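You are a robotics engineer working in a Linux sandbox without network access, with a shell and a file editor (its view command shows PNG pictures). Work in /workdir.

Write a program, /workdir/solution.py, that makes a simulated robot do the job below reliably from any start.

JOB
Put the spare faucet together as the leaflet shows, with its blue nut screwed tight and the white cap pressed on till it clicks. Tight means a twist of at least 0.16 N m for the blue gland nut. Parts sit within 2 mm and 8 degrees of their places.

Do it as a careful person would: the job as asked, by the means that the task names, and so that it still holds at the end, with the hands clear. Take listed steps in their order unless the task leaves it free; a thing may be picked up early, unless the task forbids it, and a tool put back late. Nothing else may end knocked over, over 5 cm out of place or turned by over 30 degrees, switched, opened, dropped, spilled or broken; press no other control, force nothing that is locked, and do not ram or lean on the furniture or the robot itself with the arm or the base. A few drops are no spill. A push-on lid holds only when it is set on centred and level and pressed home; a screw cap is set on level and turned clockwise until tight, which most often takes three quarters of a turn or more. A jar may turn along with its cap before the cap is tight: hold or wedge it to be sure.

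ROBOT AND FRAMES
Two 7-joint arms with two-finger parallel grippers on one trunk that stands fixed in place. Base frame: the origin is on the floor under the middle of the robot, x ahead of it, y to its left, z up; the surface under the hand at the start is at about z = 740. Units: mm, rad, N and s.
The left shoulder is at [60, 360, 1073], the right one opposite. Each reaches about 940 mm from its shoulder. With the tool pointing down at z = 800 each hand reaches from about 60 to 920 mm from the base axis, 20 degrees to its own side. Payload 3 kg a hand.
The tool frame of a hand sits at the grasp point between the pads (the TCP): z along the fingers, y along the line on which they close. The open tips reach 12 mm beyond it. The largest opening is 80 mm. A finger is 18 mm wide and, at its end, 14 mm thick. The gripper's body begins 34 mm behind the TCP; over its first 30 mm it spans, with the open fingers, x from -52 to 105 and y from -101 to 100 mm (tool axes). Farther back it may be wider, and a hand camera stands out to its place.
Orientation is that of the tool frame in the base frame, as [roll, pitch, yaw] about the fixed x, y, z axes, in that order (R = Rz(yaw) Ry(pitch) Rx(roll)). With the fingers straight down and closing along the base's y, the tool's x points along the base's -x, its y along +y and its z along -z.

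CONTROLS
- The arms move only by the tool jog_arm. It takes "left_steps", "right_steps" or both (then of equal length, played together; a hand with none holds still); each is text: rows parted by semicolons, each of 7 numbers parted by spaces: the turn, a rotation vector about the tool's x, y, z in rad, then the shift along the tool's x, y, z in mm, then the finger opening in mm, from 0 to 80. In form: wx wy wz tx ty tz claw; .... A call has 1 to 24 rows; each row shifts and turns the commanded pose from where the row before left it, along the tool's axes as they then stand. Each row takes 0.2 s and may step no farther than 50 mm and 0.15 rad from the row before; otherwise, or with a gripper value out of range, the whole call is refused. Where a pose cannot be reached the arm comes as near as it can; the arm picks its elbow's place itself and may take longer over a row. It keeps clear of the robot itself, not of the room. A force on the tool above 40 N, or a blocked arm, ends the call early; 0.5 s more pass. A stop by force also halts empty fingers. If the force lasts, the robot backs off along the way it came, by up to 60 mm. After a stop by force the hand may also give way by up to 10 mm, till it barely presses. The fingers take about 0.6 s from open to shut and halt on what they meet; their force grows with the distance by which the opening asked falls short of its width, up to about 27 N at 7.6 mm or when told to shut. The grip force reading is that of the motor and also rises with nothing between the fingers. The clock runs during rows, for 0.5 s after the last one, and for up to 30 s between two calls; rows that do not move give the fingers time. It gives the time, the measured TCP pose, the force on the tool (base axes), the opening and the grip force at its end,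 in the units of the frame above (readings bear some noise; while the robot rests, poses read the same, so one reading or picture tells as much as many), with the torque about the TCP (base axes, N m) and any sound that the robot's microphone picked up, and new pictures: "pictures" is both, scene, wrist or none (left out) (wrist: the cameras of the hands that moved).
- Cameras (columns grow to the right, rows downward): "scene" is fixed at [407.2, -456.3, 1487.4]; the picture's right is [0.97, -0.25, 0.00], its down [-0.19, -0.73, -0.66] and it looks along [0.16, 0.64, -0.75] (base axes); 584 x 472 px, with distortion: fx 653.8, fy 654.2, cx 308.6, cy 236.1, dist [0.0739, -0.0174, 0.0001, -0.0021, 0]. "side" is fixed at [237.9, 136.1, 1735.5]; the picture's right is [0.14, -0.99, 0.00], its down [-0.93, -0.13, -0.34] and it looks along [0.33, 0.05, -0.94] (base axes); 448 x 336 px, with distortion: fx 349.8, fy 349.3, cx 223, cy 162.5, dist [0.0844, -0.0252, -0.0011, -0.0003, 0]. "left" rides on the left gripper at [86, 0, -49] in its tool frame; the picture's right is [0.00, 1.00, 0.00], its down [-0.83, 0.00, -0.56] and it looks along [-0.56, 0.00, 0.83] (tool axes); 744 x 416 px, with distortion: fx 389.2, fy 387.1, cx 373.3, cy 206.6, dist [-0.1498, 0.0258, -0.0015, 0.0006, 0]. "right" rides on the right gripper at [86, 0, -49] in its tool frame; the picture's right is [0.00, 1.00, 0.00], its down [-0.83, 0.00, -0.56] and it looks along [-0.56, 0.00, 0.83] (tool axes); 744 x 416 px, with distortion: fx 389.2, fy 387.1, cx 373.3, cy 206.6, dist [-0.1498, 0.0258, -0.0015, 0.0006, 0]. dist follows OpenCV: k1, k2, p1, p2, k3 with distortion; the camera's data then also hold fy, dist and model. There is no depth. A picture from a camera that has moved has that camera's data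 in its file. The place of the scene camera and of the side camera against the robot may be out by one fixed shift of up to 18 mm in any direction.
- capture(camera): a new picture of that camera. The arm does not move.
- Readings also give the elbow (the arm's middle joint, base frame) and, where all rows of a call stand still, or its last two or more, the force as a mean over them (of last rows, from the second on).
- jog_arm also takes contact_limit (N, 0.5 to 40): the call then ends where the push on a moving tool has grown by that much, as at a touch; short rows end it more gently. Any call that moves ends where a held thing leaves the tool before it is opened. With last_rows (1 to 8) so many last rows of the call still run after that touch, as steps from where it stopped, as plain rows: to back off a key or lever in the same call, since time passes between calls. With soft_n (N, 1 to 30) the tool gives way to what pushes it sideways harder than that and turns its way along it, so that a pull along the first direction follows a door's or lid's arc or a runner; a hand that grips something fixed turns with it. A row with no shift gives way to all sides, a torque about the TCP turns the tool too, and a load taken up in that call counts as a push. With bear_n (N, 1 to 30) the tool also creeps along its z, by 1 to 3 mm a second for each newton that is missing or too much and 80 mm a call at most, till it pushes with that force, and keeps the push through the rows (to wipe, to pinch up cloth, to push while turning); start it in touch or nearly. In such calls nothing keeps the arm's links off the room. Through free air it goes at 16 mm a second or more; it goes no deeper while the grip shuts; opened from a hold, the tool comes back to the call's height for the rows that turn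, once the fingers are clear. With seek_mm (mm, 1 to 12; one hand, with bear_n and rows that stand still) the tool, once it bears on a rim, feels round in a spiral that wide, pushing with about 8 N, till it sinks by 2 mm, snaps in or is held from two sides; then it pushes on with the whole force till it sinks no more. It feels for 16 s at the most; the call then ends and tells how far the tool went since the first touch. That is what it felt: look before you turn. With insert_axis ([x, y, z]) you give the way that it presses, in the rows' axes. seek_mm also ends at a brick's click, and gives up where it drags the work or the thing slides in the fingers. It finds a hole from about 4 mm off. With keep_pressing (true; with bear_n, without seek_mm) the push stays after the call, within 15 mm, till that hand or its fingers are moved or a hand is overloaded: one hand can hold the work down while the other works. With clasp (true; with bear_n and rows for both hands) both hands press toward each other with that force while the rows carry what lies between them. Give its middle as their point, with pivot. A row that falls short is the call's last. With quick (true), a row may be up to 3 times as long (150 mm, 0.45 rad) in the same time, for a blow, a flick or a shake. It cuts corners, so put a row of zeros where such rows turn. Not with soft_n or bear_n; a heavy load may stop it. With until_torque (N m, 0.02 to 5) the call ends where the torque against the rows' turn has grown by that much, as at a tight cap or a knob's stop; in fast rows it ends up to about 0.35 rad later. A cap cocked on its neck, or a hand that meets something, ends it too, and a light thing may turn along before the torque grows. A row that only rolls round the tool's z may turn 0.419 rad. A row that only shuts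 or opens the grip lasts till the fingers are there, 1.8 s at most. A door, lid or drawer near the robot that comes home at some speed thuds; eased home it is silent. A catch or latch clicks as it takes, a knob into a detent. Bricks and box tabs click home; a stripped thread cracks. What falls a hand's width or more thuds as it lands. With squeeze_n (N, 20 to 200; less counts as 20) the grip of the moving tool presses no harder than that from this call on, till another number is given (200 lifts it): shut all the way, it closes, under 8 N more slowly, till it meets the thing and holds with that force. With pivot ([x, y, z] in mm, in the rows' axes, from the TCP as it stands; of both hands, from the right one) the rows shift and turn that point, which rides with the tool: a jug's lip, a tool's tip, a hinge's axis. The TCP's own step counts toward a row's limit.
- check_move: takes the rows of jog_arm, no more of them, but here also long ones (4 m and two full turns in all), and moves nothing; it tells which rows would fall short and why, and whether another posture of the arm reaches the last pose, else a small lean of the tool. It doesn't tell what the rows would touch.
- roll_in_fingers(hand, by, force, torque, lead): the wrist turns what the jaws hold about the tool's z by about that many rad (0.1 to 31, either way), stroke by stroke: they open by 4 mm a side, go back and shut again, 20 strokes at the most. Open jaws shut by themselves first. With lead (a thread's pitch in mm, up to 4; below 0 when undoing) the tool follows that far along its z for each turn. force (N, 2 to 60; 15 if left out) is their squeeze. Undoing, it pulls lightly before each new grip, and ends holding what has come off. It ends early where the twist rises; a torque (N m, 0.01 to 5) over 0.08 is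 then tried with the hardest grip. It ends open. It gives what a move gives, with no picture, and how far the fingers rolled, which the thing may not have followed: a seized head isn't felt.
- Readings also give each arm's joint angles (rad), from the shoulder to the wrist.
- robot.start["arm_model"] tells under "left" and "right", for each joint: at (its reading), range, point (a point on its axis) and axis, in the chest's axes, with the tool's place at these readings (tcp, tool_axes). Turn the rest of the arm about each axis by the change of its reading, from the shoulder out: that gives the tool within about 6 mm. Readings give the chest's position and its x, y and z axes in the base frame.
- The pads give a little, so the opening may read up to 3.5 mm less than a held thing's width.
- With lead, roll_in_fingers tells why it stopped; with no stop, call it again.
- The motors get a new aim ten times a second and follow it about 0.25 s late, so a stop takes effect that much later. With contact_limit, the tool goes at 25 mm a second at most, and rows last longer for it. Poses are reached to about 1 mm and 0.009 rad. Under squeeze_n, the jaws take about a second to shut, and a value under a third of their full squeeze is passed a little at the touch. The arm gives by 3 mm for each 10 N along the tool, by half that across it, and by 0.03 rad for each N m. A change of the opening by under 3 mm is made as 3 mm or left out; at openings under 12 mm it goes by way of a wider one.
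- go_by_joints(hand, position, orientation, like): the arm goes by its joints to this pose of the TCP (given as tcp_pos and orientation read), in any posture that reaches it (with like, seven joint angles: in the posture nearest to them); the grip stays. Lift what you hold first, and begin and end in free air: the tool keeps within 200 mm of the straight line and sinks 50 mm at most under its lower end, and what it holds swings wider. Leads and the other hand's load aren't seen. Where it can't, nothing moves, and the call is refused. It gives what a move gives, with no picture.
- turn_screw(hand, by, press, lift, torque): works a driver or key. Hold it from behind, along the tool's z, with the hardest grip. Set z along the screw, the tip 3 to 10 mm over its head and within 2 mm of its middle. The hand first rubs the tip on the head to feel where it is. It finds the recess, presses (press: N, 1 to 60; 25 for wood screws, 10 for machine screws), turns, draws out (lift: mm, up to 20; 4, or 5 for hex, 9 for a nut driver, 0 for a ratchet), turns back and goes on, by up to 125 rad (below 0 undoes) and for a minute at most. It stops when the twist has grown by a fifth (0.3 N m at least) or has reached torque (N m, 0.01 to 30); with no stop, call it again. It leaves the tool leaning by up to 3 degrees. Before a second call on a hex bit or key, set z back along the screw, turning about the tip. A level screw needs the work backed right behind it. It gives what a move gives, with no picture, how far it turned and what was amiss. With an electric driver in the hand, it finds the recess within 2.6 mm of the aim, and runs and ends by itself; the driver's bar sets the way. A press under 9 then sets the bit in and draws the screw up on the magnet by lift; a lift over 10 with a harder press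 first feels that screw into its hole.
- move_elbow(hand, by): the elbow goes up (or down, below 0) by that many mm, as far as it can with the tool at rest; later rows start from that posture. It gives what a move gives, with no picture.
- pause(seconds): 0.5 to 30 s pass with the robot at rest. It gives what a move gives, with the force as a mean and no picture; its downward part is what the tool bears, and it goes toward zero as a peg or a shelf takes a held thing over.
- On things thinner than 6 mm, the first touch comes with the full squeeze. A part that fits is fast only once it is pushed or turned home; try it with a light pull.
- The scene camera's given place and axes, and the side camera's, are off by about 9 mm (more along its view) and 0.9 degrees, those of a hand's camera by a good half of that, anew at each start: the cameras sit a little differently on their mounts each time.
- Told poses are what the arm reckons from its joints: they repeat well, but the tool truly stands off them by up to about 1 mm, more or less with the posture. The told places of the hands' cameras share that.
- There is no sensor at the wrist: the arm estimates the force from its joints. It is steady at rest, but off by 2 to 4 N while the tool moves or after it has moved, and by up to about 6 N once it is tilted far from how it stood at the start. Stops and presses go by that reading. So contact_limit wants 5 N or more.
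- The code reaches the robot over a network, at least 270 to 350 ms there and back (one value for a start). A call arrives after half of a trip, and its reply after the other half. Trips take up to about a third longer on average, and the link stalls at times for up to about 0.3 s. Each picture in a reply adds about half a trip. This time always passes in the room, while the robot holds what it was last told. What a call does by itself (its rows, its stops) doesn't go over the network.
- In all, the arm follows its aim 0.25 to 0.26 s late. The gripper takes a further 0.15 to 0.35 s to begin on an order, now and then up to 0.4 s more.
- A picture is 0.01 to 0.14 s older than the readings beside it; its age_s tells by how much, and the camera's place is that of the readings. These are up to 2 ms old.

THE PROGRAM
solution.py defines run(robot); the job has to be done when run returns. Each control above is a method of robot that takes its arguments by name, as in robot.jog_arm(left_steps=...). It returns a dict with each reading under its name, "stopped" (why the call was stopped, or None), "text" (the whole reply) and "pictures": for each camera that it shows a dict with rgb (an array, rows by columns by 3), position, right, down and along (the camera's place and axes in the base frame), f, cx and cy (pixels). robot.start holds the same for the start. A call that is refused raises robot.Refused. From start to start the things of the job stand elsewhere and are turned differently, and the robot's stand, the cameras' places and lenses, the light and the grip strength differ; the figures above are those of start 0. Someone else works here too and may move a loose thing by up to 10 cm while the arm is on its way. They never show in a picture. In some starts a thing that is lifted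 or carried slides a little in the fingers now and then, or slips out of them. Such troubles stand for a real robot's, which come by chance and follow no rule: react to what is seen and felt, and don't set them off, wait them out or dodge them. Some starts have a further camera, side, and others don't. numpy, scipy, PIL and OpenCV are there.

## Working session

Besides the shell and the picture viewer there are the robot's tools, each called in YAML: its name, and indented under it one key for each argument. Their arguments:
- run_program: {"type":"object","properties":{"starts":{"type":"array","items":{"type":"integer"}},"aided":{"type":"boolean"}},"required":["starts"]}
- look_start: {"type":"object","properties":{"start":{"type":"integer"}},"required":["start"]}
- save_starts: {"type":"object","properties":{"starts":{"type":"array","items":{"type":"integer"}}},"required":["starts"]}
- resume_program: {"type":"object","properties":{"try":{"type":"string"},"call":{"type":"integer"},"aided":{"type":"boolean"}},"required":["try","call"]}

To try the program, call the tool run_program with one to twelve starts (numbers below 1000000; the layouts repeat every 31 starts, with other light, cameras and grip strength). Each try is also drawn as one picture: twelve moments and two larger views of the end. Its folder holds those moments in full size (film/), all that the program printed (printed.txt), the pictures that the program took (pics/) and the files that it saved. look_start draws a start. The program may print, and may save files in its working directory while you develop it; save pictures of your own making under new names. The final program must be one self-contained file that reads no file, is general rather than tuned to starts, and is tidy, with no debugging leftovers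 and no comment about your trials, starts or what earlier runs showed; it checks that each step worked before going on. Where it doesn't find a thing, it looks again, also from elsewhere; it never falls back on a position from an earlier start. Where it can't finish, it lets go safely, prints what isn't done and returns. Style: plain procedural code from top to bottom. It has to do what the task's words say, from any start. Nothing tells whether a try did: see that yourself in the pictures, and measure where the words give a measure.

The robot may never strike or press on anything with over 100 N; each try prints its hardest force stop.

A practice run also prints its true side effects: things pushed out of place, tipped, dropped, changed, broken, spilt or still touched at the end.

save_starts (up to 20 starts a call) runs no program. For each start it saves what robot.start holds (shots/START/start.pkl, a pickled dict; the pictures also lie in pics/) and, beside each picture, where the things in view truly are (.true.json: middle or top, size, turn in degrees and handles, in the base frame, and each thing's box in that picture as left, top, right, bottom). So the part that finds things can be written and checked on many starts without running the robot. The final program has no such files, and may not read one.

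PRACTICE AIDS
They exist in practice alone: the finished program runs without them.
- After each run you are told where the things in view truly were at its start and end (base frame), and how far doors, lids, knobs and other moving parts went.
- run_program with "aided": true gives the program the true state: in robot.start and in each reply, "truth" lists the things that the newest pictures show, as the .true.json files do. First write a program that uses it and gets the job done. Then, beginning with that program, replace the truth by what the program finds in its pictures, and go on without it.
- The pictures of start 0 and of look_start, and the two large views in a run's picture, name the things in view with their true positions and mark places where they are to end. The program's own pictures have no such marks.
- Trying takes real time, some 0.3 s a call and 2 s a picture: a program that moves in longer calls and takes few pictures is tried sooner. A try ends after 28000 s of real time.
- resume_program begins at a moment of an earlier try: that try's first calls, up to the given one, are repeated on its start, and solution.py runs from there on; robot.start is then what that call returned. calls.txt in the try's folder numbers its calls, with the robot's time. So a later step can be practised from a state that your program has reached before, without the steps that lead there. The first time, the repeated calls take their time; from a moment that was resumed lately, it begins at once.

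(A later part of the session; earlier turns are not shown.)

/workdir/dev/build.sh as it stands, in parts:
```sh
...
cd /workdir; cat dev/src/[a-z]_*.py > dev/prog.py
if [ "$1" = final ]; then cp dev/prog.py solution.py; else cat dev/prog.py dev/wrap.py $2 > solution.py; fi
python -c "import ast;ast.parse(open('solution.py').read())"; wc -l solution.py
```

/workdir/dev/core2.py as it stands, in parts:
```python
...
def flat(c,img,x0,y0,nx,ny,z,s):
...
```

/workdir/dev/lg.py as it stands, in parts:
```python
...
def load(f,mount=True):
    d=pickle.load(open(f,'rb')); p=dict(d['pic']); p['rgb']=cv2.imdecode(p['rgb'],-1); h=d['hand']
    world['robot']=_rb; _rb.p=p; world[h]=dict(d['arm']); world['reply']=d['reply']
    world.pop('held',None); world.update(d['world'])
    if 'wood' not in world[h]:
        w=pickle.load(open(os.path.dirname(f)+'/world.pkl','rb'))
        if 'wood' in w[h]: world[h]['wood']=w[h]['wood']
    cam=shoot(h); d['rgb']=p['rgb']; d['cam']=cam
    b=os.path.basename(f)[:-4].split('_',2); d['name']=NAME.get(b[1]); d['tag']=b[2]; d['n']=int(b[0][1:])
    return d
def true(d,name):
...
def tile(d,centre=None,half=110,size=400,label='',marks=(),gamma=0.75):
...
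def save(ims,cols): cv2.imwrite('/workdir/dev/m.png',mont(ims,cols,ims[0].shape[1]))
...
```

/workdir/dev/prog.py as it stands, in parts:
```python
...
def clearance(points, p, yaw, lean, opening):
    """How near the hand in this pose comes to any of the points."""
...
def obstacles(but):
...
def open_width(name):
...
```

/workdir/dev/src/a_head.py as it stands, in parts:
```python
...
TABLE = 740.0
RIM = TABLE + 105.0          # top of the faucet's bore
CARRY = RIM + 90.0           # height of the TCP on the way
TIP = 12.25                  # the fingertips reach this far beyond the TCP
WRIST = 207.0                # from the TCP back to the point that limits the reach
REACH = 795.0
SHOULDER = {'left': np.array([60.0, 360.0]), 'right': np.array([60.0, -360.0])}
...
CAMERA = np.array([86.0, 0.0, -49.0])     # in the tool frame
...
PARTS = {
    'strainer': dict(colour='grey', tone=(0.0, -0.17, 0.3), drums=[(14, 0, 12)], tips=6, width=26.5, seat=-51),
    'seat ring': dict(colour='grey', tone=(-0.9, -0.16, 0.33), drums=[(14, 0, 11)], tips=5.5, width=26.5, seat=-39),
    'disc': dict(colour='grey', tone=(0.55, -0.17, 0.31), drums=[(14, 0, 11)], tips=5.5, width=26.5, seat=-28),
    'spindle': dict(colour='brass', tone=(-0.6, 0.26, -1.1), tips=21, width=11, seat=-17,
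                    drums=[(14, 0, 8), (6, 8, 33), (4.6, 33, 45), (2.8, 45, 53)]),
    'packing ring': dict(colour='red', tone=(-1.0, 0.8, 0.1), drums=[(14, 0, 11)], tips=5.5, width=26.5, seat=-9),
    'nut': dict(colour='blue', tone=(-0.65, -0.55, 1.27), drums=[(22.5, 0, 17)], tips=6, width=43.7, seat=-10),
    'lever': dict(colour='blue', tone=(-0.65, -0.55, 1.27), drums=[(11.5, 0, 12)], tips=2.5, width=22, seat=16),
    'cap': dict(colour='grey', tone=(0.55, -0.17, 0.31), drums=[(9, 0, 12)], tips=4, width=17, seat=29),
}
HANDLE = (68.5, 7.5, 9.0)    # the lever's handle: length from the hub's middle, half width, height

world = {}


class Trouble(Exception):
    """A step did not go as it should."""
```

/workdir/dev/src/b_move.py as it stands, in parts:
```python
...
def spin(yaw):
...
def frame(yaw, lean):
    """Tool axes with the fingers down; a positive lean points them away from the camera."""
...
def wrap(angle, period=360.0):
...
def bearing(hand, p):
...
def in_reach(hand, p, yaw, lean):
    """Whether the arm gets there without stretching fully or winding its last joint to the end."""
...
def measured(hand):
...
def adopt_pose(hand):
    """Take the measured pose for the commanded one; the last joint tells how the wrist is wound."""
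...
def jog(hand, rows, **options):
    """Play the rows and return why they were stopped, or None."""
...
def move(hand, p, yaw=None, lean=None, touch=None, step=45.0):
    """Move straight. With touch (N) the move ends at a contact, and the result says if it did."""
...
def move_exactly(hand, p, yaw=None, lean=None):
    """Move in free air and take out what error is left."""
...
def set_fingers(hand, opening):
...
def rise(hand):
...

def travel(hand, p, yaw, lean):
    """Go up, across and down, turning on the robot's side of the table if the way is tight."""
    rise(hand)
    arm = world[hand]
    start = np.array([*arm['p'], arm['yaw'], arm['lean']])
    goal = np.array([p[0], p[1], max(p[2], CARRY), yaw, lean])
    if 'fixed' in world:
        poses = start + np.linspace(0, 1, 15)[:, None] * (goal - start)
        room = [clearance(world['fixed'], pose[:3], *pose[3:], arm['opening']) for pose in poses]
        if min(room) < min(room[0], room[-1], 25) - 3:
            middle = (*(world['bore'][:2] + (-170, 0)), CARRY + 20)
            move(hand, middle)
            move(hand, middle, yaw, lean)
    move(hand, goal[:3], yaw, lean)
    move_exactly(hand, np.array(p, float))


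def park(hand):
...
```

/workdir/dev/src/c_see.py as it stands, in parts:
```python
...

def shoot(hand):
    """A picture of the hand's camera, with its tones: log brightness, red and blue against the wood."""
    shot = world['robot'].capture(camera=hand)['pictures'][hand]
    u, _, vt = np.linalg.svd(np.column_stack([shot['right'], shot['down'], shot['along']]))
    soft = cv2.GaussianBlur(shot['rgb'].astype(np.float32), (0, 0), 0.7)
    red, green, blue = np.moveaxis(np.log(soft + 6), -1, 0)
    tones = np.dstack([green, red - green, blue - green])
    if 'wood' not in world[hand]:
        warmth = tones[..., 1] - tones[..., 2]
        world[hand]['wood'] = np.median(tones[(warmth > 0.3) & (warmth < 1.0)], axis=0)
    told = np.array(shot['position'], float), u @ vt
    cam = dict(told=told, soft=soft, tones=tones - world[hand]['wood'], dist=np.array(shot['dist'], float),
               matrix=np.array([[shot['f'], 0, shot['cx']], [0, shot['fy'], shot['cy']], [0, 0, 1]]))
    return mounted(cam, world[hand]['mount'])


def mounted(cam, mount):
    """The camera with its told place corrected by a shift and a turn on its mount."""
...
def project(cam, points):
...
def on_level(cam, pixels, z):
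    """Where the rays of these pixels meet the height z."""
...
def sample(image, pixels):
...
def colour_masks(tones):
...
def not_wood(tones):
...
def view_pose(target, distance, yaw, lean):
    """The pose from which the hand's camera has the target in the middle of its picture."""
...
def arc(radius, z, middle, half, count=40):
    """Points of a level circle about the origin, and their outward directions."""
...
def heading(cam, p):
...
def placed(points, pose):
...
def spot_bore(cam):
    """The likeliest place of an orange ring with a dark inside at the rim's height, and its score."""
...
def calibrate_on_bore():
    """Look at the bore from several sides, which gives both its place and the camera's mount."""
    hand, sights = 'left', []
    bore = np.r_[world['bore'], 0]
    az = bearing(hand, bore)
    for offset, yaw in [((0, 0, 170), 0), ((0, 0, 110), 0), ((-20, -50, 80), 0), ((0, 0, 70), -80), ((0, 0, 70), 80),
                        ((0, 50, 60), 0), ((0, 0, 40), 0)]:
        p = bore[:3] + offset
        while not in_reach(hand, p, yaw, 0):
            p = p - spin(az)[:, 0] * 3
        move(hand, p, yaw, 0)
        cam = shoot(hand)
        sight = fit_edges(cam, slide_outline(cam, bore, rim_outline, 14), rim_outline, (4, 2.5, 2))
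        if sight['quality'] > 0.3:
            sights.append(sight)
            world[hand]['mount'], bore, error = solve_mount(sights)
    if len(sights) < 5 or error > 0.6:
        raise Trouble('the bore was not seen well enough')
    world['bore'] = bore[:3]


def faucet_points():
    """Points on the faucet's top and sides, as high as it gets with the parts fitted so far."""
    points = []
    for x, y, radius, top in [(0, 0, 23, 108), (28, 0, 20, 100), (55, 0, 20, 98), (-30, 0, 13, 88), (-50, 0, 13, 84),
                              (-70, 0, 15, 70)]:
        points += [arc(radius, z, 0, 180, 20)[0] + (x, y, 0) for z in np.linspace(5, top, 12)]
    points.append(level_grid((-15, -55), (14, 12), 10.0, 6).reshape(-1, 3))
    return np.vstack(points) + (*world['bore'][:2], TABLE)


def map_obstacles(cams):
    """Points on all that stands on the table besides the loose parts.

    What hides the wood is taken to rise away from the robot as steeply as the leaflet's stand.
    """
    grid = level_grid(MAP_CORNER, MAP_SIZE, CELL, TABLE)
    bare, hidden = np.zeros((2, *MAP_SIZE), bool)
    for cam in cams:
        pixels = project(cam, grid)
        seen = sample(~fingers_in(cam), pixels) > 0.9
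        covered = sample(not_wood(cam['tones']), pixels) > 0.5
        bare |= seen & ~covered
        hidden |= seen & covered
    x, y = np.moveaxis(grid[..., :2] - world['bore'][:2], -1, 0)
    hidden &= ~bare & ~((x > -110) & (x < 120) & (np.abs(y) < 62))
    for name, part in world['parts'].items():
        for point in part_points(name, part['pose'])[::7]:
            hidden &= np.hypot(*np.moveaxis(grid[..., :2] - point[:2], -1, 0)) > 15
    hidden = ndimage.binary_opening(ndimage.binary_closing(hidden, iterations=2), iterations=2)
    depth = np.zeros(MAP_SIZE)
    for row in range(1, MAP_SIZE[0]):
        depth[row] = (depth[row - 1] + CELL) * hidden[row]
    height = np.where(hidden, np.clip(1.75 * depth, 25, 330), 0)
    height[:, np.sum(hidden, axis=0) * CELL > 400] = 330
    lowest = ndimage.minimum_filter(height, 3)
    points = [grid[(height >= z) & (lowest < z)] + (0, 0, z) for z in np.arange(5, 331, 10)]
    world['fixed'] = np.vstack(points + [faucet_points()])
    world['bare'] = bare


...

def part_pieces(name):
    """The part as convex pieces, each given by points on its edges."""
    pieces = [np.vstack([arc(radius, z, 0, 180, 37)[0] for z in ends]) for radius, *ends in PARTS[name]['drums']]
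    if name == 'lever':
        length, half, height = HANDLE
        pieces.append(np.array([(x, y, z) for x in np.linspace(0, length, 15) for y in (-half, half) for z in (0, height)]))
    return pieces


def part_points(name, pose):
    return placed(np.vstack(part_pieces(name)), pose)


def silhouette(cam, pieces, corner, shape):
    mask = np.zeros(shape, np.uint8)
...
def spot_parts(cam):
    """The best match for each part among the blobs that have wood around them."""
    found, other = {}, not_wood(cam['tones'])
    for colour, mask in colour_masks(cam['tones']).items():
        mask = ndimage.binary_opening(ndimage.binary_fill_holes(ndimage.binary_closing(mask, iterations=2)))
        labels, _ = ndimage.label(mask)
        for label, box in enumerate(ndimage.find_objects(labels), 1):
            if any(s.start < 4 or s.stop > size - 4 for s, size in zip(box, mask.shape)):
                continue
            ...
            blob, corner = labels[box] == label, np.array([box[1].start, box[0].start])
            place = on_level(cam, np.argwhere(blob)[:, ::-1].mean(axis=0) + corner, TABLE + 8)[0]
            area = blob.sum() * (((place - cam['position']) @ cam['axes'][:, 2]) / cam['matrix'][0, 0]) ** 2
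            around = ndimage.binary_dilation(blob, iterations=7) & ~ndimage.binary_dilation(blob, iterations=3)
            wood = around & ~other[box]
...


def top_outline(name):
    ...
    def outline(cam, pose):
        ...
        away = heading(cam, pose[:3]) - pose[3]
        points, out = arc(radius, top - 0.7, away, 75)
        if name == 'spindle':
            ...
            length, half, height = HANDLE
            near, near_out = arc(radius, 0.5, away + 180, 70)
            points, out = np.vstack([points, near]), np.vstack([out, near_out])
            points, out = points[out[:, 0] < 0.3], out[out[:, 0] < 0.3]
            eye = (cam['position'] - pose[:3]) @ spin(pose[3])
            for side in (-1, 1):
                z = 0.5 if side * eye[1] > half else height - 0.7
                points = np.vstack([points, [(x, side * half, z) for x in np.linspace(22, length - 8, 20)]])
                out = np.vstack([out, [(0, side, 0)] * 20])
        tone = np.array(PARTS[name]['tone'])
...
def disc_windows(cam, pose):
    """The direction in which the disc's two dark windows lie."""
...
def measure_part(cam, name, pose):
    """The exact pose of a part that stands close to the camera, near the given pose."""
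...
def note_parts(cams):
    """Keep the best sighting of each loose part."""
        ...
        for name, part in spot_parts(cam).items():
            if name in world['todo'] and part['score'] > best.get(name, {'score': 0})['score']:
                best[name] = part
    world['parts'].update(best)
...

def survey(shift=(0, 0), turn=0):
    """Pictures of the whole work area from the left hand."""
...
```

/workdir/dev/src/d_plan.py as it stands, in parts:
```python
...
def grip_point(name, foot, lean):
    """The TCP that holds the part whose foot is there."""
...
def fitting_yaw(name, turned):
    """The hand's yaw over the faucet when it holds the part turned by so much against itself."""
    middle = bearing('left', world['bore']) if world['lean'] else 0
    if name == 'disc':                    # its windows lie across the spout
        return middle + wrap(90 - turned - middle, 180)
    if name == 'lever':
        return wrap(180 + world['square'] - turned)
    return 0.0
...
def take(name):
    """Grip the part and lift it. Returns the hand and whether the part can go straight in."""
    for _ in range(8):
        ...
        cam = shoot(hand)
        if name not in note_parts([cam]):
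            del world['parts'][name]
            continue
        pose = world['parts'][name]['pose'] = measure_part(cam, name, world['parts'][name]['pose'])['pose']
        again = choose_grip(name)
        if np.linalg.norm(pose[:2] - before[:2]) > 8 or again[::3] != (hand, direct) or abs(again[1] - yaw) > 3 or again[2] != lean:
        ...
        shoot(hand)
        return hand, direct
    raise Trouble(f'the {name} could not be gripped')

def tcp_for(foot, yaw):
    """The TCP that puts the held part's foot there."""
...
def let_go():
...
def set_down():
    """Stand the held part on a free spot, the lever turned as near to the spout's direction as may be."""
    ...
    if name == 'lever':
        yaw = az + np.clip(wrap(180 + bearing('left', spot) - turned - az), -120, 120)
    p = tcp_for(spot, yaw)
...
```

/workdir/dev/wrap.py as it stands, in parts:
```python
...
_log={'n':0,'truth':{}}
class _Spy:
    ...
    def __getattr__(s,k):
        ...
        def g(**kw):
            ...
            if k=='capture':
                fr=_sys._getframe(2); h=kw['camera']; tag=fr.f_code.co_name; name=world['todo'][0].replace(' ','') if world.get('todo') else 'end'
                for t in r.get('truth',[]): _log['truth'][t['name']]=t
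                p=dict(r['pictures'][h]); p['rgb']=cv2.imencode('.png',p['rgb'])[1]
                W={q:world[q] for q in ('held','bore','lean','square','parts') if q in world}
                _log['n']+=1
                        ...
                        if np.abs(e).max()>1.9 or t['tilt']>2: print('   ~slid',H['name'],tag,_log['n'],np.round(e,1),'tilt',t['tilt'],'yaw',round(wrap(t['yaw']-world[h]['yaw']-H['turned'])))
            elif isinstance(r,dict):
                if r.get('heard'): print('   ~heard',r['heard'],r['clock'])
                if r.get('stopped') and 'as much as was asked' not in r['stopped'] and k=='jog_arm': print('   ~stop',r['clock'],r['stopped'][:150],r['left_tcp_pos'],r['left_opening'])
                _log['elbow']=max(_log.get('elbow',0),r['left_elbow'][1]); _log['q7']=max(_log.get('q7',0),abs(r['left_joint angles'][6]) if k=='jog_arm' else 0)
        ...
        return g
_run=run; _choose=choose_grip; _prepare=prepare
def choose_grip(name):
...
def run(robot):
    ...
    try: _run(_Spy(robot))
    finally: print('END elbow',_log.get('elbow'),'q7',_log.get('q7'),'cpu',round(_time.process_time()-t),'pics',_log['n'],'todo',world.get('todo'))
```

View /workdir/dev/m.png

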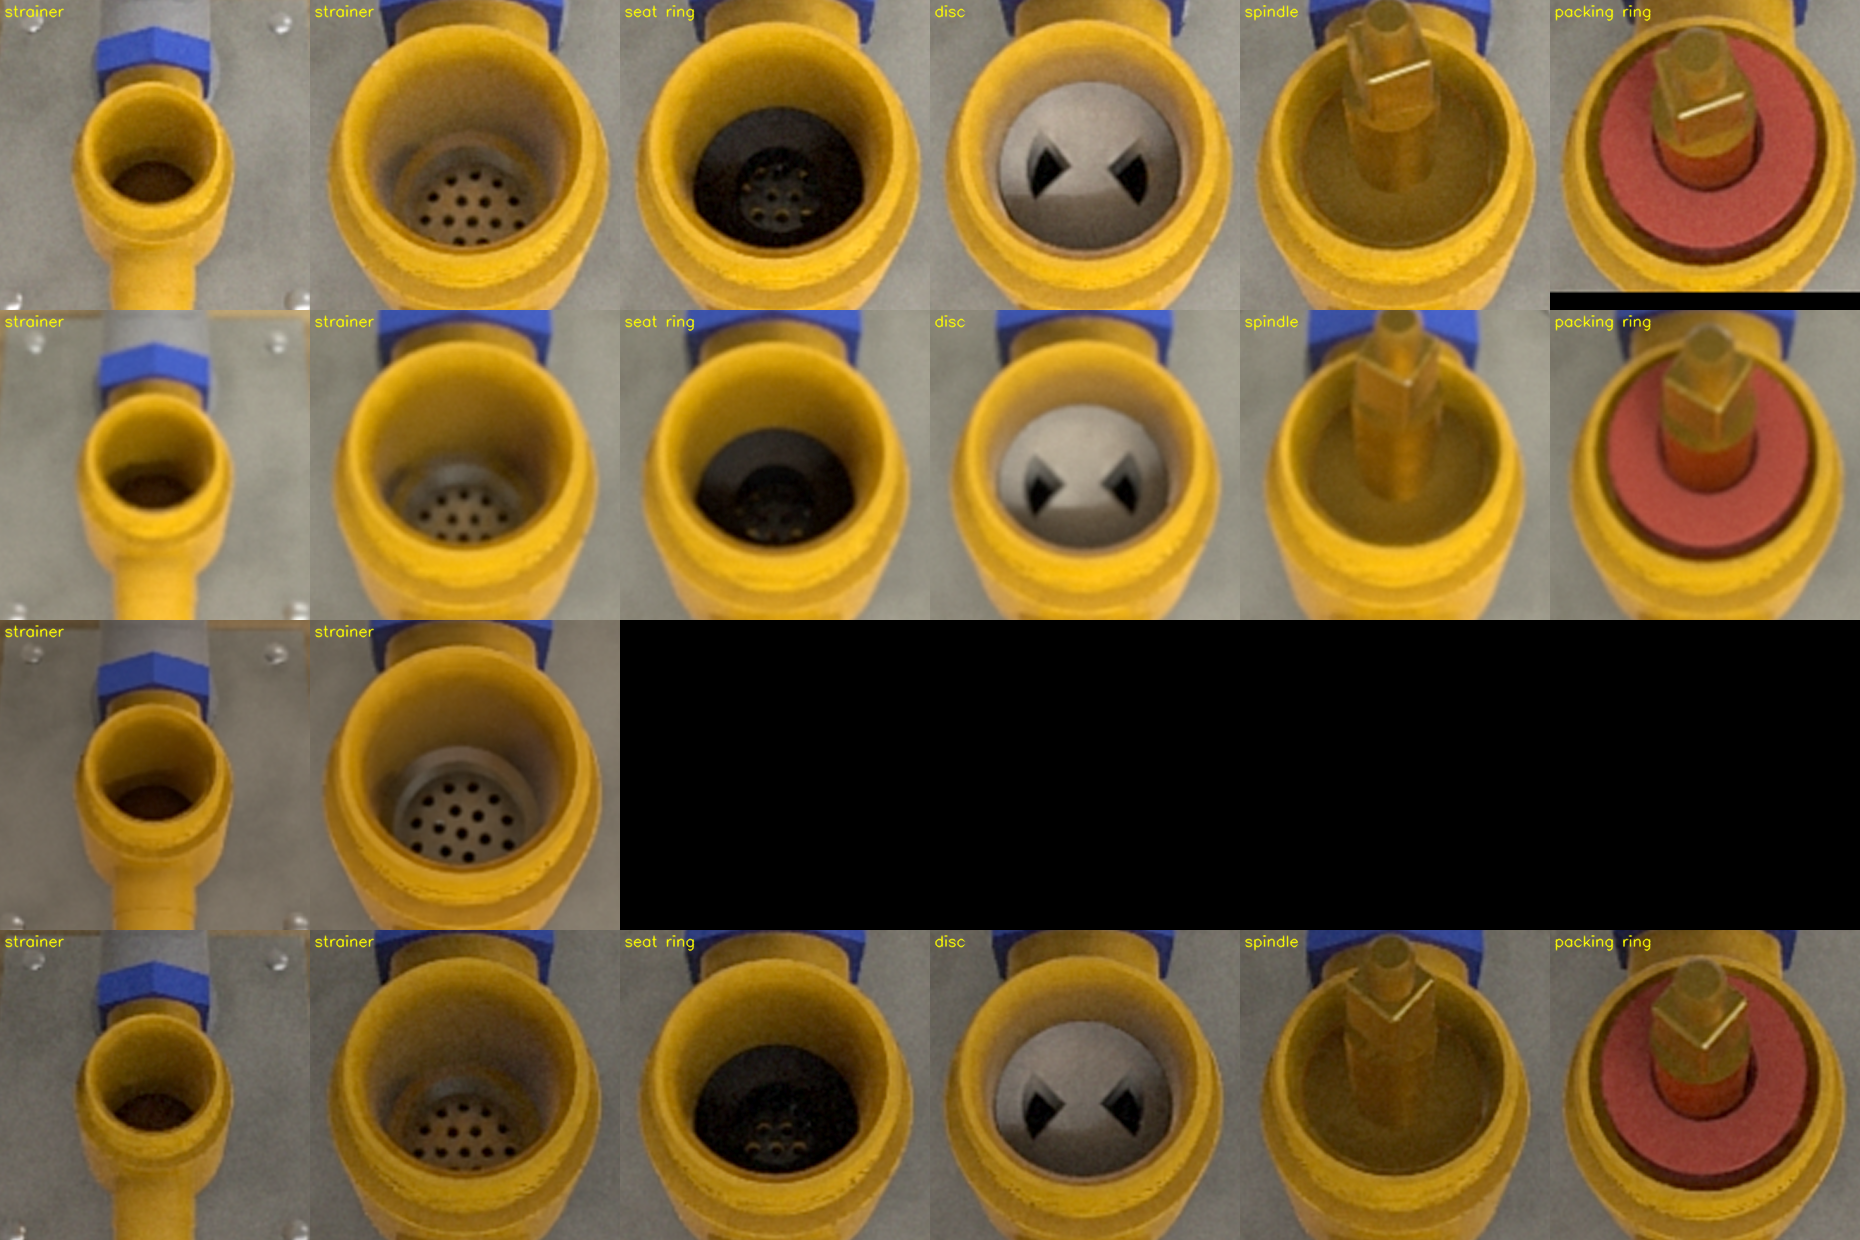

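```bash
cd /workdir; python - <<'E'
import re
def sub(f,a,b,n=1):
    s=open(f).read(); assert s.count(a)>=1,(f,a); open(f,'w').write(s.replace(a,b) if n==0 else s.replace(a,b,n))
A,B,C,D='dev/src/a_head.py','dev/src/b_move.py','dev/src/c_see.py','dev/src/d_plan.py'
sub(A,"CARRY = RIM + 90.0 ","CARRY = RIM + 80.0 ")
sub(A,"drums=[(14, 0, 12)], tips=6,","drums=[(14, 0, 12.2)], tips=6,")
sub(A,"tone=(-0.9, -0.16, 0.33), drums=[(14, 0, 11)]","tone=(-0.9, -0.16, 0.33), drums=[(14, 0, 9.8)]")
sub(A,"drums=[(14, 0, 8), (6, 8, 33)","drums=[(14, 0, 7), (6, 7, 33)")
sub(A,"tone=(-1.0, 0.8, 0.1), drums=[(14, 0, 11)]","tone=(-1.0, 0.8, 0.1), drums=[(14, 0, 10.2)]")
sub(A,"drums=[(22.5, 0, 17)]","drums=[(22.5, 0, 16.3)]")
sub(A,"drums=[(11.5, 0, 12)]","drums=[(11.5, 0, 11.5)]")
sub(A,"drums=[(9, 0, 12)]","drums=[(9, 0, 11.5)]")
sub(A,"HANDLE = (68.5, 7.5, 9.0)    # the lever's handle: length from the hub's middle, half width, height",
"HANDLE = ((0, 62, 68.5), (6.4, 8, 4), 7.0)     # of the lever: distances from the hub's middle, half widths there, height")
sub(B,'''def travel(hand, p, yaw, lean):
    """Go up, across and down, turning on the robot's side of the table if the way is tight."""
    rise(hand)
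''','''def raise_elbow(hand):
    """The elbow drifts sideways over many moves, to where the forearm could meet a wall."""
    arm = world[hand]
    out = world['reply'][hand + '_elbow'][:2] - SHOULDER[hand]
    if abs(out @ spin(bearing(hand, arm['p'] - WRIST * arm['axes'][:, 2]))[:2, 1]) > 45:
        world['reply'] = world['robot'].move_elbow(hand=hand, by=100)


def travel(hand, p, yaw, lean):
    """Go up, across and down, turning on the robot's side of the table if the way is tight."""
    rise(hand)
    raise_elbow(hand)
''')
sub(B,'''    move(hand, goal[:3], yaw, lean)
    move_exactly(hand, np.array(p, float))''','''    move(hand, goal[:3], yaw, lean)
    raise_elbow(hand)
    move_exactly(hand, np.array(p, float))''')
sub(C,'''        length, half, height = HANDLE
        pieces.append(np.array([(x, y, z) for x in np.linspace(0, length, 15) for y in (-half, half) for z in (0, height)]))
''','''        pieces.append(np.vstack([handle_edge(side, z, 0, HANDLE[0][-1]) for side in (-1, 1) for z in (0, HANDLE[2])]))
''')
sub(C,'''def part_pieces(name):''','''def handle_edge(side, z, first, last):
    x = np.linspace(first, last, 20)
    return np.c_[x, side * np.interp(x, *HANDLE[:2]), np.full(20, z)]


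def part_pieces(name):''')
sub(C,'''        points, out = arc(radius, top - 0.7, away, 75)''','''        points, out = arc(radius, top, away, 75)''')
sub(C,'''            length, half, height = HANDLE
            near, near_out = arc(radius, 0.5, away + 180, 70)
            points, out = np.vstack([points, near]), np.vstack([out, near_out])
            points, out = points[out[:, 0] < 0.3], out[out[:, 0] < 0.3]
            eye = (cam['position'] - pose[:3]) @ spin(pose[3])
            for side in (-1, 1):
                z = 0.5 if side * eye[1] > half else height - 0.7
                points = np.vstack([points, [(x, side * half, z) for x in np.linspace(22, length - 8, 20)]])
                out = np.vstack([out, [(0, side, 0)] * 20])
''','''            near, near_out = arc(radius, 0.5, away + 180, 70)
            points, out = np.vstack([points, near]), np.vstack([out, near_out])
            points, out = points[out[:, 0] < 0.3], out[out[:, 0] < 0.3]
            eye = (cam['position'] - pose[:3]) @ spin(pose[3])
            for side in (-1, 1):
                points = np.vstack([points, handle_edge(side, 0.5 if side * eye[1] > 7 else HANDLE[2], 22, 56)])
                out = np.vstack([out, [(0, side, 0)] * 20])
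''')
sub(C,'''    world['bore'] = bore[:3]

''','''    world['bore'] = bore[:3]
    world['spout'] = direction_of([mounted(s['cam'], world[hand]['mount']) for s in sights], 'brass', 45, -30)[0]


def direction_of(cams, colour, radius, height):
    """The direction and the width of what sticks out from the bore's axis in this colour."""
    points, out = arc(radius, height, 0, 179.5, 360)
    seen = [colour_masks(sample(cam['tones'], project(cam, points + world['bore'])))[colour] for cam in cams]
    there = np.mean(seen, axis=0) > 0.8
    x, y, _ = there @ out
    return np.degrees(np.arctan2(y, x)), np.radians(there.sum()) * radius

''')
sub(C,'''    return np.vstack(points) + (*world['bore'][:2], TABLE)''','''    return placed(np.vstack(points), (*world['bore'][:2], TABLE, world['spout'] + 180))''')
sub(C,'''    x, y = np.moveaxis(grid[..., :2] - world['bore'][:2], -1, 0)''','''    x, y, _ = np.moveaxis((grid - world['bore']) @ spin(world['spout'] + 180), -1, 0)''')
sub(C,'''    found, other = {}, not_wood(cam['tones'])
''','''    found, other, faucet = {}, not_wood(cam['tones']), project(cam, faucet_points())
''')
sub(C,'''            place = on_level(cam, np.argwhere(blob)[:, ::-1].mean(axis=0) + corner, TABLE + 8)[0]
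            area = blob.sum() * (((place - cam['position']) @ cam['axes'][:, 2]) / cam['matrix'][0, 0]) ** 2
''','''            middle = np.argwhere(blob)[:, ::-1].mean(axis=0) + corner
            place = on_level(cam, middle, TABLE + 8)[0]
            scale = ((place - cam['position']) @ cam['axes'][:, 2]) / cam['matrix'][0, 0]
            area = blob.sum() * scale ** 2
            if np.linalg.norm(faucet - middle, axis=1).min() * scale < 6:
                continue
''')
sub(C,'''            if name in world['todo'] and part['score'] > best.get(name, {'score': 0})['score']:
''','''            if name in world['todo'] and part['score'] > best.get(name, {'score': 0.6})['score']:
''')
sub(D,'''    if name == 'disc':                    # its windows lie across the spout
        return middle + wrap(90 - turned - middle, 180)
    if name == 'lever':
        return wrap(180 + world['square'] - turned)''','''    if name == 'disc':                    # its windows lie across the spout
        return middle + wrap(world['spout'] + 90 - turned - middle, 180)
    if name == 'lever':
        return wrap(world['spout'] - turned)''')
sub(D,'''        if name not in note_parts([cam]):
            del world['parts'][name]
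            continue
        pose = world['parts'][name]['pose'] = measure_part(cam, name, world['parts'][name]['pose'])['pose']
''','''        seen = name in note_parts([cam])
        sight = measure_part(cam, name, world['parts'][name]['pose'])
        if not seen and sight['quality'] < 0.6:
            del world['parts'][name]
            continue
        pose = world['parts'][name]['pose'] = sight['pose']
''')
sub(D,'''        shoot(hand)
        rise(hand)
        shoot(hand)
''','''        debug_shot(hand)
        rise(hand)
''')
sub(D,"wrap(180 + bearing('left', spot) - turned - az)","wrap(180 + bearing('left', spot) - turned - az)")
E
cat > dev/src/e_steps.py <<'E'
# ---------------------------------------------------------------- fitting a part

def on_axis(height):
    """The point on the bore's axis that high over the rim."""
    return world['bore'] + (0, 0, height)


def press(force, **options):
    """Push down with this force; returns how far the hand sank and what was heard."""
    before = measured('left')[0][2]
    jog('left', [[0] * 6] * 6, bear_n=force, **options)
    adopt_pose('left')
    return before - world['left']['p'][2], world['reply'].get('heard') or ''


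def put_on(name):
    """Bring the held part down the bore's axis, as far as it goes or the fingers can follow it."""
    hand, part = 'left', PARTS[name]
    top = 0 if 'spindle' in world['todo'] else SPINDLE_TOP
    goal = -4 if name == 'nut' else max(part['seat'], 0.8 - part['tips'])
    yaw = fitting_yaw(name, world['held']['turned'])
    travel(hand, tcp_for(on_axis(top + 12), yaw), yaw, world['lean'])
    debug_shot(hand)
    move_exactly(hand, tcp_for(on_axis(top + 2), yaw))
    aim = tcp_for(on_axis(goal), yaw)
    move(hand, aim - (0, 0, 0 if goal > part['seat'] and name != 'nut' else 2), touch=7, step=1.5)
    short = measured(hand)[0][2] - aim[2]
    print(name, 'short', round(short, 1))
    for _ in range(2):
        if short > 2.5:
            short -= press(8, seek_mm=3)[0]
            print('  after seek', round(short, 1), world['reply']['stopped'][28:80])
    if short > (2.5 if top == 0 and name != 'spindle' else 7):
        raise Trouble('it does not go in')
    if name == 'cap' and not any('snap' in press(force)[1] for force in (14, 20, 26)):
        raise Trouble('it did not click')
    let_go()


def look_at_faucet(back, height):
    """A picture from this far beside the bore's axis and this high over the rim, or the nearest in reach."""
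    hand = 'left'
    az = bearing(hand, world['bore'])
    for nearer in range(0, 200, 4):
        for yaw in (0, az + 45, az + 80):
            p = on_axis(height) - back * spin(yaw)[:, 0] - frame(yaw, 0) @ CAMERA - nearer * spin(az)[:, 0]
            if in_reach(hand, p, yaw, 0):
                travel(hand, p, yaw, 0)
                return shoot(hand)
    raise Trouble('the faucet is out of reach')


def lever_error():
    """How far the lever's handle points off the spout, or None if there is no handle."""
    direction, width = direction_of([look_at_faucet(90, 160)], 'blue', 52, PARTS['lever']['seat'] + 5)
    print('lever', round(direction, 1), round(width, 1))
    return wrap(direction - world['spout']) if 10 < width < 25 else None


def seen_in_place(name):
    """Whether a look from above shows the part's top where it belongs."""
    if name == 'lever':
        return lever_error() is not None
    part = PARTS[name]
    cam = look_at_faucet(30, 125) if part['seat'] < -15 else look_at_faucet(60, 140)
    radius, _, top = part['drums'][0]
    away = heading(cam, world['bore'])
    if name == 'strainer':
        points = np.vstack([arc(r, 1.5, away, 80)[0] for r in (3, 5, 7)])
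    else:
        points = arc(0.8 * radius, top, away + 180 * (part['seat'] > -20), 70)[0]
    tones = sample(cam['tones'], project(cam, points + on_axis(part['seat'])))
    rim = sample(cam['tones'], project(cam, arc(16.3, 0, 0, 180)[0] + world['bore']))
    light = tones[:, 0] - np.median(rim[:, 0])
    matches = {'strainer': light > -1.0, 'seat ring': light < -1.25, 'disc': light > -0.8}
    share = np.mean(matches.get(name, colour_masks(tones)[part['colour']]))
    print('  seen', name, round(share, 2), np.round(np.median(light), 2), np.round(np.median(tones, axis=0), 2),
          round(disc_windows(cam, on_axis(part['seat']))) if name == 'disc' else '')
    return share > 0.6


def seat_spindle():
    """Press the parts home through the spindle, whose height tells if they all lie flat."""
    hand, top = 'left', on_axis(SPINDLE_TOP + TIP)
    world[hand]['opening'] = 0
    travel(hand, top + (0, 0, 14), 0, world['lean'])
    move(hand, top - (0, 0, 3), touch=7, step=1.5)
    for force in (12, 25):
        press(force)
        high = world[hand]['p'][2] - top[2]
        print('  spindle high', round(high, 1))
        if high < 1.8:
            break
    move(hand, top + (0, 0, 5))
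    if abs(high) > 2.5:
        raise Trouble('the parts in the bore do not lie flat')
    square_spindle()


def square_spindle():
    """Shut the fingers on the spindle's square, which turns it, and set it in line with the spout."""
    hand, p, yaw = 'left', on_axis(PARTS['lever']['seat'] + 3 + TIP), wrap(world['spout'], 90)
    for turn in (0, -25, 25):
        set_fingers(hand, 24)
        move_exactly(hand, p, yaw + turn)
        width = set_fingers(hand, 0)
        print('  square', turn, width)
        if abs(width - SQUARE) < 1:
            move(hand, p, yaw)
            set_fingers(hand, 24)
            return
    set_fingers(hand, 24)
    raise Trouble('the spindle could not be turned')


def screw_nut():
    """Turn the nut down until the twist shows that it is tight."""
    hand = 'left'
    az = bearing(hand, world['bore'])
    lean = np.degrees(np.arcsin(max(0, np.linalg.norm(world['bore'][:2] - SHOULDER[hand]) - REACH - 10) / WRIST))
    world[hand]['opening'] = 56
    travel(hand, grip_point('nut', on_axis(-4), lean), az, lean)
    total = 0
    for _ in range(4):
        reply = world['reply'] = world['robot'].roll_in_fingers(hand=hand, by=max(2, 20 - total), force=20, torque=0.33, lead=2)
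        total += reply['fingers rolled']
        print('  rolled', reply['fingers rolled'], reply['stopped'], reply['left_tcp_pos'], reply['left_elbow'])
        tight = 'torque' in (reply['stopped'] or '') and reply['fingers rolled'] < 0.3
        if tight:
            break
    adopt_pose(hand)
    world[hand]['opening'] = reply[hand + '_opening']
    if not tight or total < 14:
        raise Trouble('the nut did not run down and tighten')


def straighten_lever():
    """Shut the fingers on the handle over the spout until it points along it."""
    hand = 'left'
    for _ in range(3):
        error = lever_error()
        if error is None:
            break
        if abs(error) < 3:
            return
        world[hand]['opening'] = 70
        p = on_axis(PARTS['lever']['seat'] - 2 + TIP) + 45 * spin(world['spout'])[:, 0]
        travel(hand, p, wrap(world['spout'], 180), 0)
        set_fingers(hand, 14)
        set_fingers(hand, 40)
    raise Trouble('the lever does not point along the spout')


FINISH = {'spindle': seat_spindle, 'nut': screw_nut, 'lever': straighten_lever, 'cap': straighten_lever}


def recover():
    """Get the hands free and up after a step that failed."""
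    if 'held' in world:
        hand, name = world['held']['hand'], world['held']['name']
        rise(hand)
        if world['reply'][hand + '_opening'] > PARTS[name]['width'] - 5:
            set_down()
        else:
            let_go()
    for hand in SHOULDER:
        rise(hand)


def fit(name):
    """Fetch the part and put it on until it is seen in its place, then make it fast."""
    for _ in range(6):
        try:
            while not take(name):
                set_down()
            put_on(name)
        except Trouble as trouble:
            print(f'{name}: {trouble}')
            recover()
        if name not in world['parts'] and seen_in_place(name):
            if name in FINISH:
                FINISH[name]()
            return
    raise Trouble(f'the {name} could not be fitted')


def prepare():
    """Find the faucet, the parts and what is in the way."""
    cams = survey()
    rough = max((spot_bore(cam) for cam in cams), key=lambda spot: spot[0])[1]
    travel('left', *view_pose(rough, 260, bearing('left', rough), 0))
    score, world['bore'] = spot_bore(shoot('left'))
    calibrate_on_bore()
    world['left']['calibrated'] = True
    cams = [mounted(cam, world['left']['mount']) for cam in cams]
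    note_parts(cams)
    map_obstacles(cams)
    beyond = np.linalg.norm(world['bore'][:2] - SHOULDER['left']) - REACH
    world['lean'] = float(np.ceil(np.degrees(np.arcsin(max(0, beyond) / (0.68 * WRIST)))))


def run(robot):
    world.clear()
    world.update(robot=robot, reply=robot.start, parts={}, todo=list(PARTS))
    for hand in SHOULDER:
        world[hand] = dict(opening=80.0, mount=np.zeros(6))
        adopt_pose(hand)
    try:
        prepare()
        for name in PARTS:
            fit(name)
            world['todo'].remove(name)
    except (Trouble, robot.Refused) as trouble:
        print(f'Not done: {", ".join(world["todo"])} ({trouble})')
    try:
        recover()
        park('left')
    except (Trouble, robot.Refused) as trouble:
        print(f'The hands could not be moved clear ({trouble})')
E
python - <<'E'
def sub(f,a,b):
    s=open(f).read(); assert a in s,(f,a); open(f,'w').write(s.replace(a,b,1))
sub('dev/src/d_plan.py',"        return hand, direct\n","        return direct\n")
sub('dev/src/d_plan.py','Returns the hand and whether the part can go straight in.','Returns whether it can go straight in as it is held.')
sub('dev/src/a_head.py',"\nworld = {}","SPINDLE_TOP = 36.0           # over the rim\nSQUARE = 7.0                 # the opening on the spindle's square\n\nworld = {}")
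sub('dev/wrap.py',"_run=run;","def debug_shot(hand): shoot(hand)\n_run=run;")
sub('dev/wrap.py',"fr=_sys._getframe(2); h=","fr=_sys._getframe(2); fr=fr.f_back if fr.f_code.co_name=='debug_shot' else fr; h=")
sub('dev/wrap.py',"('held','bore','lean','square','parts')","('held','bore','lean','spout','parts','todo')")
sub('dev/wrap.py',"            elif isinstance(r,dict):\n","            elif isinstance(r,dict):\n                if k=='move_elbow': _log['el']=_log.get('el',0)+1; _log['el']<4 and print('   ~elbow',world['reply'][kw['hand']+'_elbow'],r[kw['hand']+'_elbow'],r['stopped'],round(r['clock']-world['reply']['clock'],1),np.round(np.array(r[kw['hand']+'_tcp_pos'])-world['reply'][kw['hand']+'_tcp_pos'],1))\n")
sub('dev/wrap.py',"print('END elbow',","print('END',_log.get('el'),'elbow',")
sub('dev/lg.py',"    world.pop('held',None); world.update(d['world'])","    world.pop('held',None); world['spout']=180; world['todo']=list(PARTS); world.update(d['world'])")
E
dev/build.sh
```

```text
1052 solution.py
```

run_program:
  starts: [128,148]
  aided: true

```text
start 128: the program ran to its end; ended at 105 s after 70 calls; force stops 0; side effects: none; picture: runs/021_start128/film.png
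truly, at the start (base frame, mm): steel strainer cup middle [564.0, 104.0, 746.0], turned 28.0 degrees; black seat ring middle [618.0, 36.0, 745.0], turned -151.0 degrees; white valve disc middle [471.0, 142.0, 745.0], turned 81.0 degrees; brass spindle middle [698.0, -230.0, 766.0], turned 2.0 degrees; red packing ring middle [677.0, 334.0, 745.0], turned -108.0 degrees; blue faucet lever middle [609.0, -79.0, 746.0], turned 62.0 degrees; blue gland nut middle [568.0, 189.0, 748.0], turned -79.0 degrees; white lever cap middle [679.0, -41.0, 746.0], turned 44.0 degrees; faucet leaflet middle [923.0, 46.0, 873.0], turned -96.0 degrees
truly, at the end (base frame, mm): steel strainer cup middle [720.0, 70.0, 800.0], turned 60.0 degrees; black seat ring middle [618.0, 36.0, 745.0], turned -151.0 degrees; white valve disc middle [471.0, 142.0, 745.0], turned 81.0 degrees; brass spindle middle [698.0, -230.0, 766.0], turned 2.0 degrees; red packing ring middle [677.0, 334.0, 745.0], turned -108.0 degrees; blue faucet lever middle [609.0, -79.0, 746.0], turned 62.0 degrees; blue gland nut middle [568.0, 189.0, 748.0], turned -79.0 degrees; white lever cap middle [679.0, -41.0, 746.0], turned 44.0 degrees; fan wheel middle [620.0, -460.0, 761.0], turned -90.0 degrees
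   ~elbow [-77.9, -379.0, 1368.0] [-69.2, -360.0, 1373.2] None 1.3 [ 0.1 -0.3 -0.1]
prepared [719.93  70.45 845.  ] [-5.1 -3.2  3.8] lean 0.0 missing []
  plan strainer left -30 0.0 True [563. 105.   0.]
strainer short 0.3
  seen strainer 0.65 -0.95 [-0.83  0.11 -0.13] 
seat ring: no hand can get at the seat ring
seat ring: no hand can get at the seat ring
seat ring: no hand can get at the seat ring
seat ring: no hand can get at the seat ring
seat ring: no hand can get at the seat ring
seat ring: no hand can get at the seat ring
Not done: seat ring, disc, spindle, packing ring, nut, lever, cap (the seat ring could not be fitted)
END 1 elbow 359.1 q7 1.78 cpu 5 pics 17 todo ['seat ring', 'disc', 'spindle', 'packing ring', 'nut', 'lever', 'cap']

start 148: the program ran to its end; ended at 331 s after 232 calls; force stops 0; side effects: none; picture: runs/021_start148/film.png
truly, at the start (base frame, mm): steel strainer cup middle [720.0, 271.0, 746.0], turned -60.0 degrees; black seat ring middle [538.0, -7.0, 745.0], turned 55.0 degrees; white valve disc middle [765.0, -77.0, 745.0], turned 103.0 degrees; brass spindle middle [679.0, 79.0, 766.0], turned -90.0 degrees; red packing ring middle [648.0, 244.0, 745.0], turned 162.0 degrees; blue faucet lever middle [757.0, -155.0, 746.0], turned 0.0 degrees; blue gland nut middle [764.0, 161.0, 748.0], turned -126.0 degrees; white lever cap middle [658.0, 167.0, 746.0], turned -83.0 degrees
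truly, at the end (base frame, mm): steel strainer cup middle [820.0, 70.0, 800.0], turned -59.0 degrees; black seat ring middle [820.0, 70.0, 815.0], turned 90.0 degrees; white valve disc middle [765.0, -77.0, 745.0], turned 103.0 degrees; brass spindle middle [679.0, 79.0, 766.0], turned -90.0 degrees; red packing ring middle [648.0, 244.0, 745.0], turned 162.0 degrees; blue faucet lever middle [757.0, -155.0, 746.0], turned 0.0 degrees; blue gland nut middle [764.0, 161.0, 748.0], turned -126.0 degrees; white lever cap middle [658.0, 167.0, 746.0], turned -83.0 degrees; faucet leaflet middle [1038.0, -25.0, 873.0], turned -91.0 degrees; fan wheel middle [720.0, -460.0, 761.0], turned -90.0 degrees; blower side plate middle [887.0, -459.0, 765.0], turned -70.0 degrees
   ~elbow [-86.9, -397.1, 1361.9] [-53.0, -325.1, 1377.0] None 1.6 [-0.2  0.3  0.8]
prepared [820.07  69.22 845.  ] [-0.1  4.5  1.4] lean 8.0 missing []
  plan strainer left -10 8.0 True [718. 270.   0.]
strainer short -0.6
  seen strainer 0.83 -0.75 [-0.58  0.09 -0.06] 
  plan seat ring left -40 8.0 True [538.  -7.   0.]
seat ring short 1.4
  seen seat ring 1.0 -1.38 [-1.11 -0.13  0.32] 
  plan disc right 20 0 False [764. -78.   0.]
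disc: the disc moved
   ~elbow [322.9, -321.9, 1264.0] [314.1, -298.0, 1268.1] None 1.5 [ 0.1  0.5 -0.2]
disc: the disc moved
disc: the disc moved
disc: the disc moved
disc: the disc moved
disc: the disc moved
Not done: disc, spindle, packing ring, nut, lever, cap (the disc could not be fitted)
END 2 elbow 391.2 q7 1.728 cpu 10 pics 46 todo ['disc', 'spindle', 'packing ring', 'nut', 'lever', 'cap']
```

```bash
cd /workdir; ls runs/021_start148 | grep pkl | sed -n '13,32p' | tr '\n' ' '; cat > /tmp/a.py <<'E'
import sys; sys.path.insert(0,'dev')
from lg import *
ims=[]
for f in ['runs/021_start128/p003*','runs/021_start128/p004*','runs/021_start148/p021*','runs/021_start148/p022*','runs/021_start148/p023*','runs/021_start148/p024*','runs/021_start148/p025*','runs/021_start148/p026*','runs/021_start148/p020*']:
    f=glob.glob(f)[0]; d=load(f); ims.append(tile(d,size=630,label=f[5:]))
    if 'seen' in f: print(true(d,'seat ring'),true(d,'strainer'))
    if 'calibrate' in f:
        s=spot_parts(d['cam']); print({k:(round(v['score'],2),np.round(v['pose'])) for k,v in s.items()})
        if 'disc' in s: m=measure_part(d['cam'],'disc',s['disc']['pose']); print(m['pose'],m['quality'])
save(ims,3)
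W=pickle.load(open('runs/021_start128/world.pkl','rb')); world.update(W)
n='seat ring'; pose=W['parts'][n]['pose']; pts=obstacles(n); print(pose)
for lean in (0,16,-24):
    print(lean,[int(clearance(pts,grip_point(n,pose,lean),y,lean,open_width(n))) for y in range(-180,180,15)])
E
python /tmp/a.py
```

```text
p013_strainer_take.pkl p014_strainer_take.pkl p015_strainer_take.pkl p016_strainer_put_on.pkl p017_strainer_look_at_faucet.pkl p018_seatring_take.pkl p019_seatring_take.pkl p020_seatring_take.pkl p021_seatring_put_on.pkl p022_seatring_look_at_faucet.pkl p023_disc_calibrate_on_part.pkl p024_disc_calibrate_on_part.pkl p025_disc_calibrate_on_part.pkl p026_disc_calibrate_on_part.pkl p027_disc_calibrate_on_part.pkl p028_disc_calibrate_on_part.pkl p029_disc_calibrate_on_part.pkl p030_disc_calibrate_on_part.pkl p031_disc_calibrate_on_part.pkl p032_disc_calibrate_on_part.pkl {'cap': (np.float64(0.87), array([659., 162., 740.,   0.])), 'disc': (np.float64(0.93), array([765., -81., 740.,   0.])), 'lever': (np.float64(0.94), array([ 729., -159.,  740.,    0.])), 'nut': (np.float64(0.91), array([764., 156., 740.,   0.])), 'packing ring': (np.float64(0.88), array([650., 240., 740.,   0.])), 'spindle': (np.float64(0.84), array([679.,  74., 740.,   0.]))}
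[764.421796   -80.97196123 740.         -77.03866939] 1.0
{'disc': (np.float64(0.9), array([763., -80., 740.,   0.])), 'lever': (np.float64(0.91), array([ 727., -157.,  740.,  360.]))}
[762.32242963 -79.02339353 740.         -76.99396227] 1.0
{'disc': (np.float64(0.94), array([768., -80., 740.,   0.])), 'lever': (np.float64(0.95), array([ 732., -157.,  740.,  360.]))}
[767.76787356 -80.87433772 740.         -76.3330854 ] 1.0
{'disc': (np.float64(0.93), array([765., -81., 740.,   0.])), 'lever': (np.float64(0.94), array([ 729., -159.,  740.,  360.])), 'spindle': (np.float64(0.86), array([680.,  74., 740.,   0.]))}
[764.35291015 -80.89176242 740.         -76.74772143] 1.0
[617.01010153  37.28329269 740.           0.        ]
0 [0, 0, 0, 0, 0, 0, 0, 0, 0, 0, 0, 0, 0, 0, 0, 0, 0, 0, 0, 0, 0, 0, 0, 0]
16 [0, 0, 0, 0, 0, 0, 0, 0, 0, 0, 0, 0, 0, 0, 1, 1, 1, 0, 0, 0, 0, 0, 0, 0]
-24 [0, 0, 0, 0, 0, 0, 0, 0, 0, 0, 0, 0, 0, 0, 0, 0, 0, 0, 0, 0, 0, 0, 0, 0]
```

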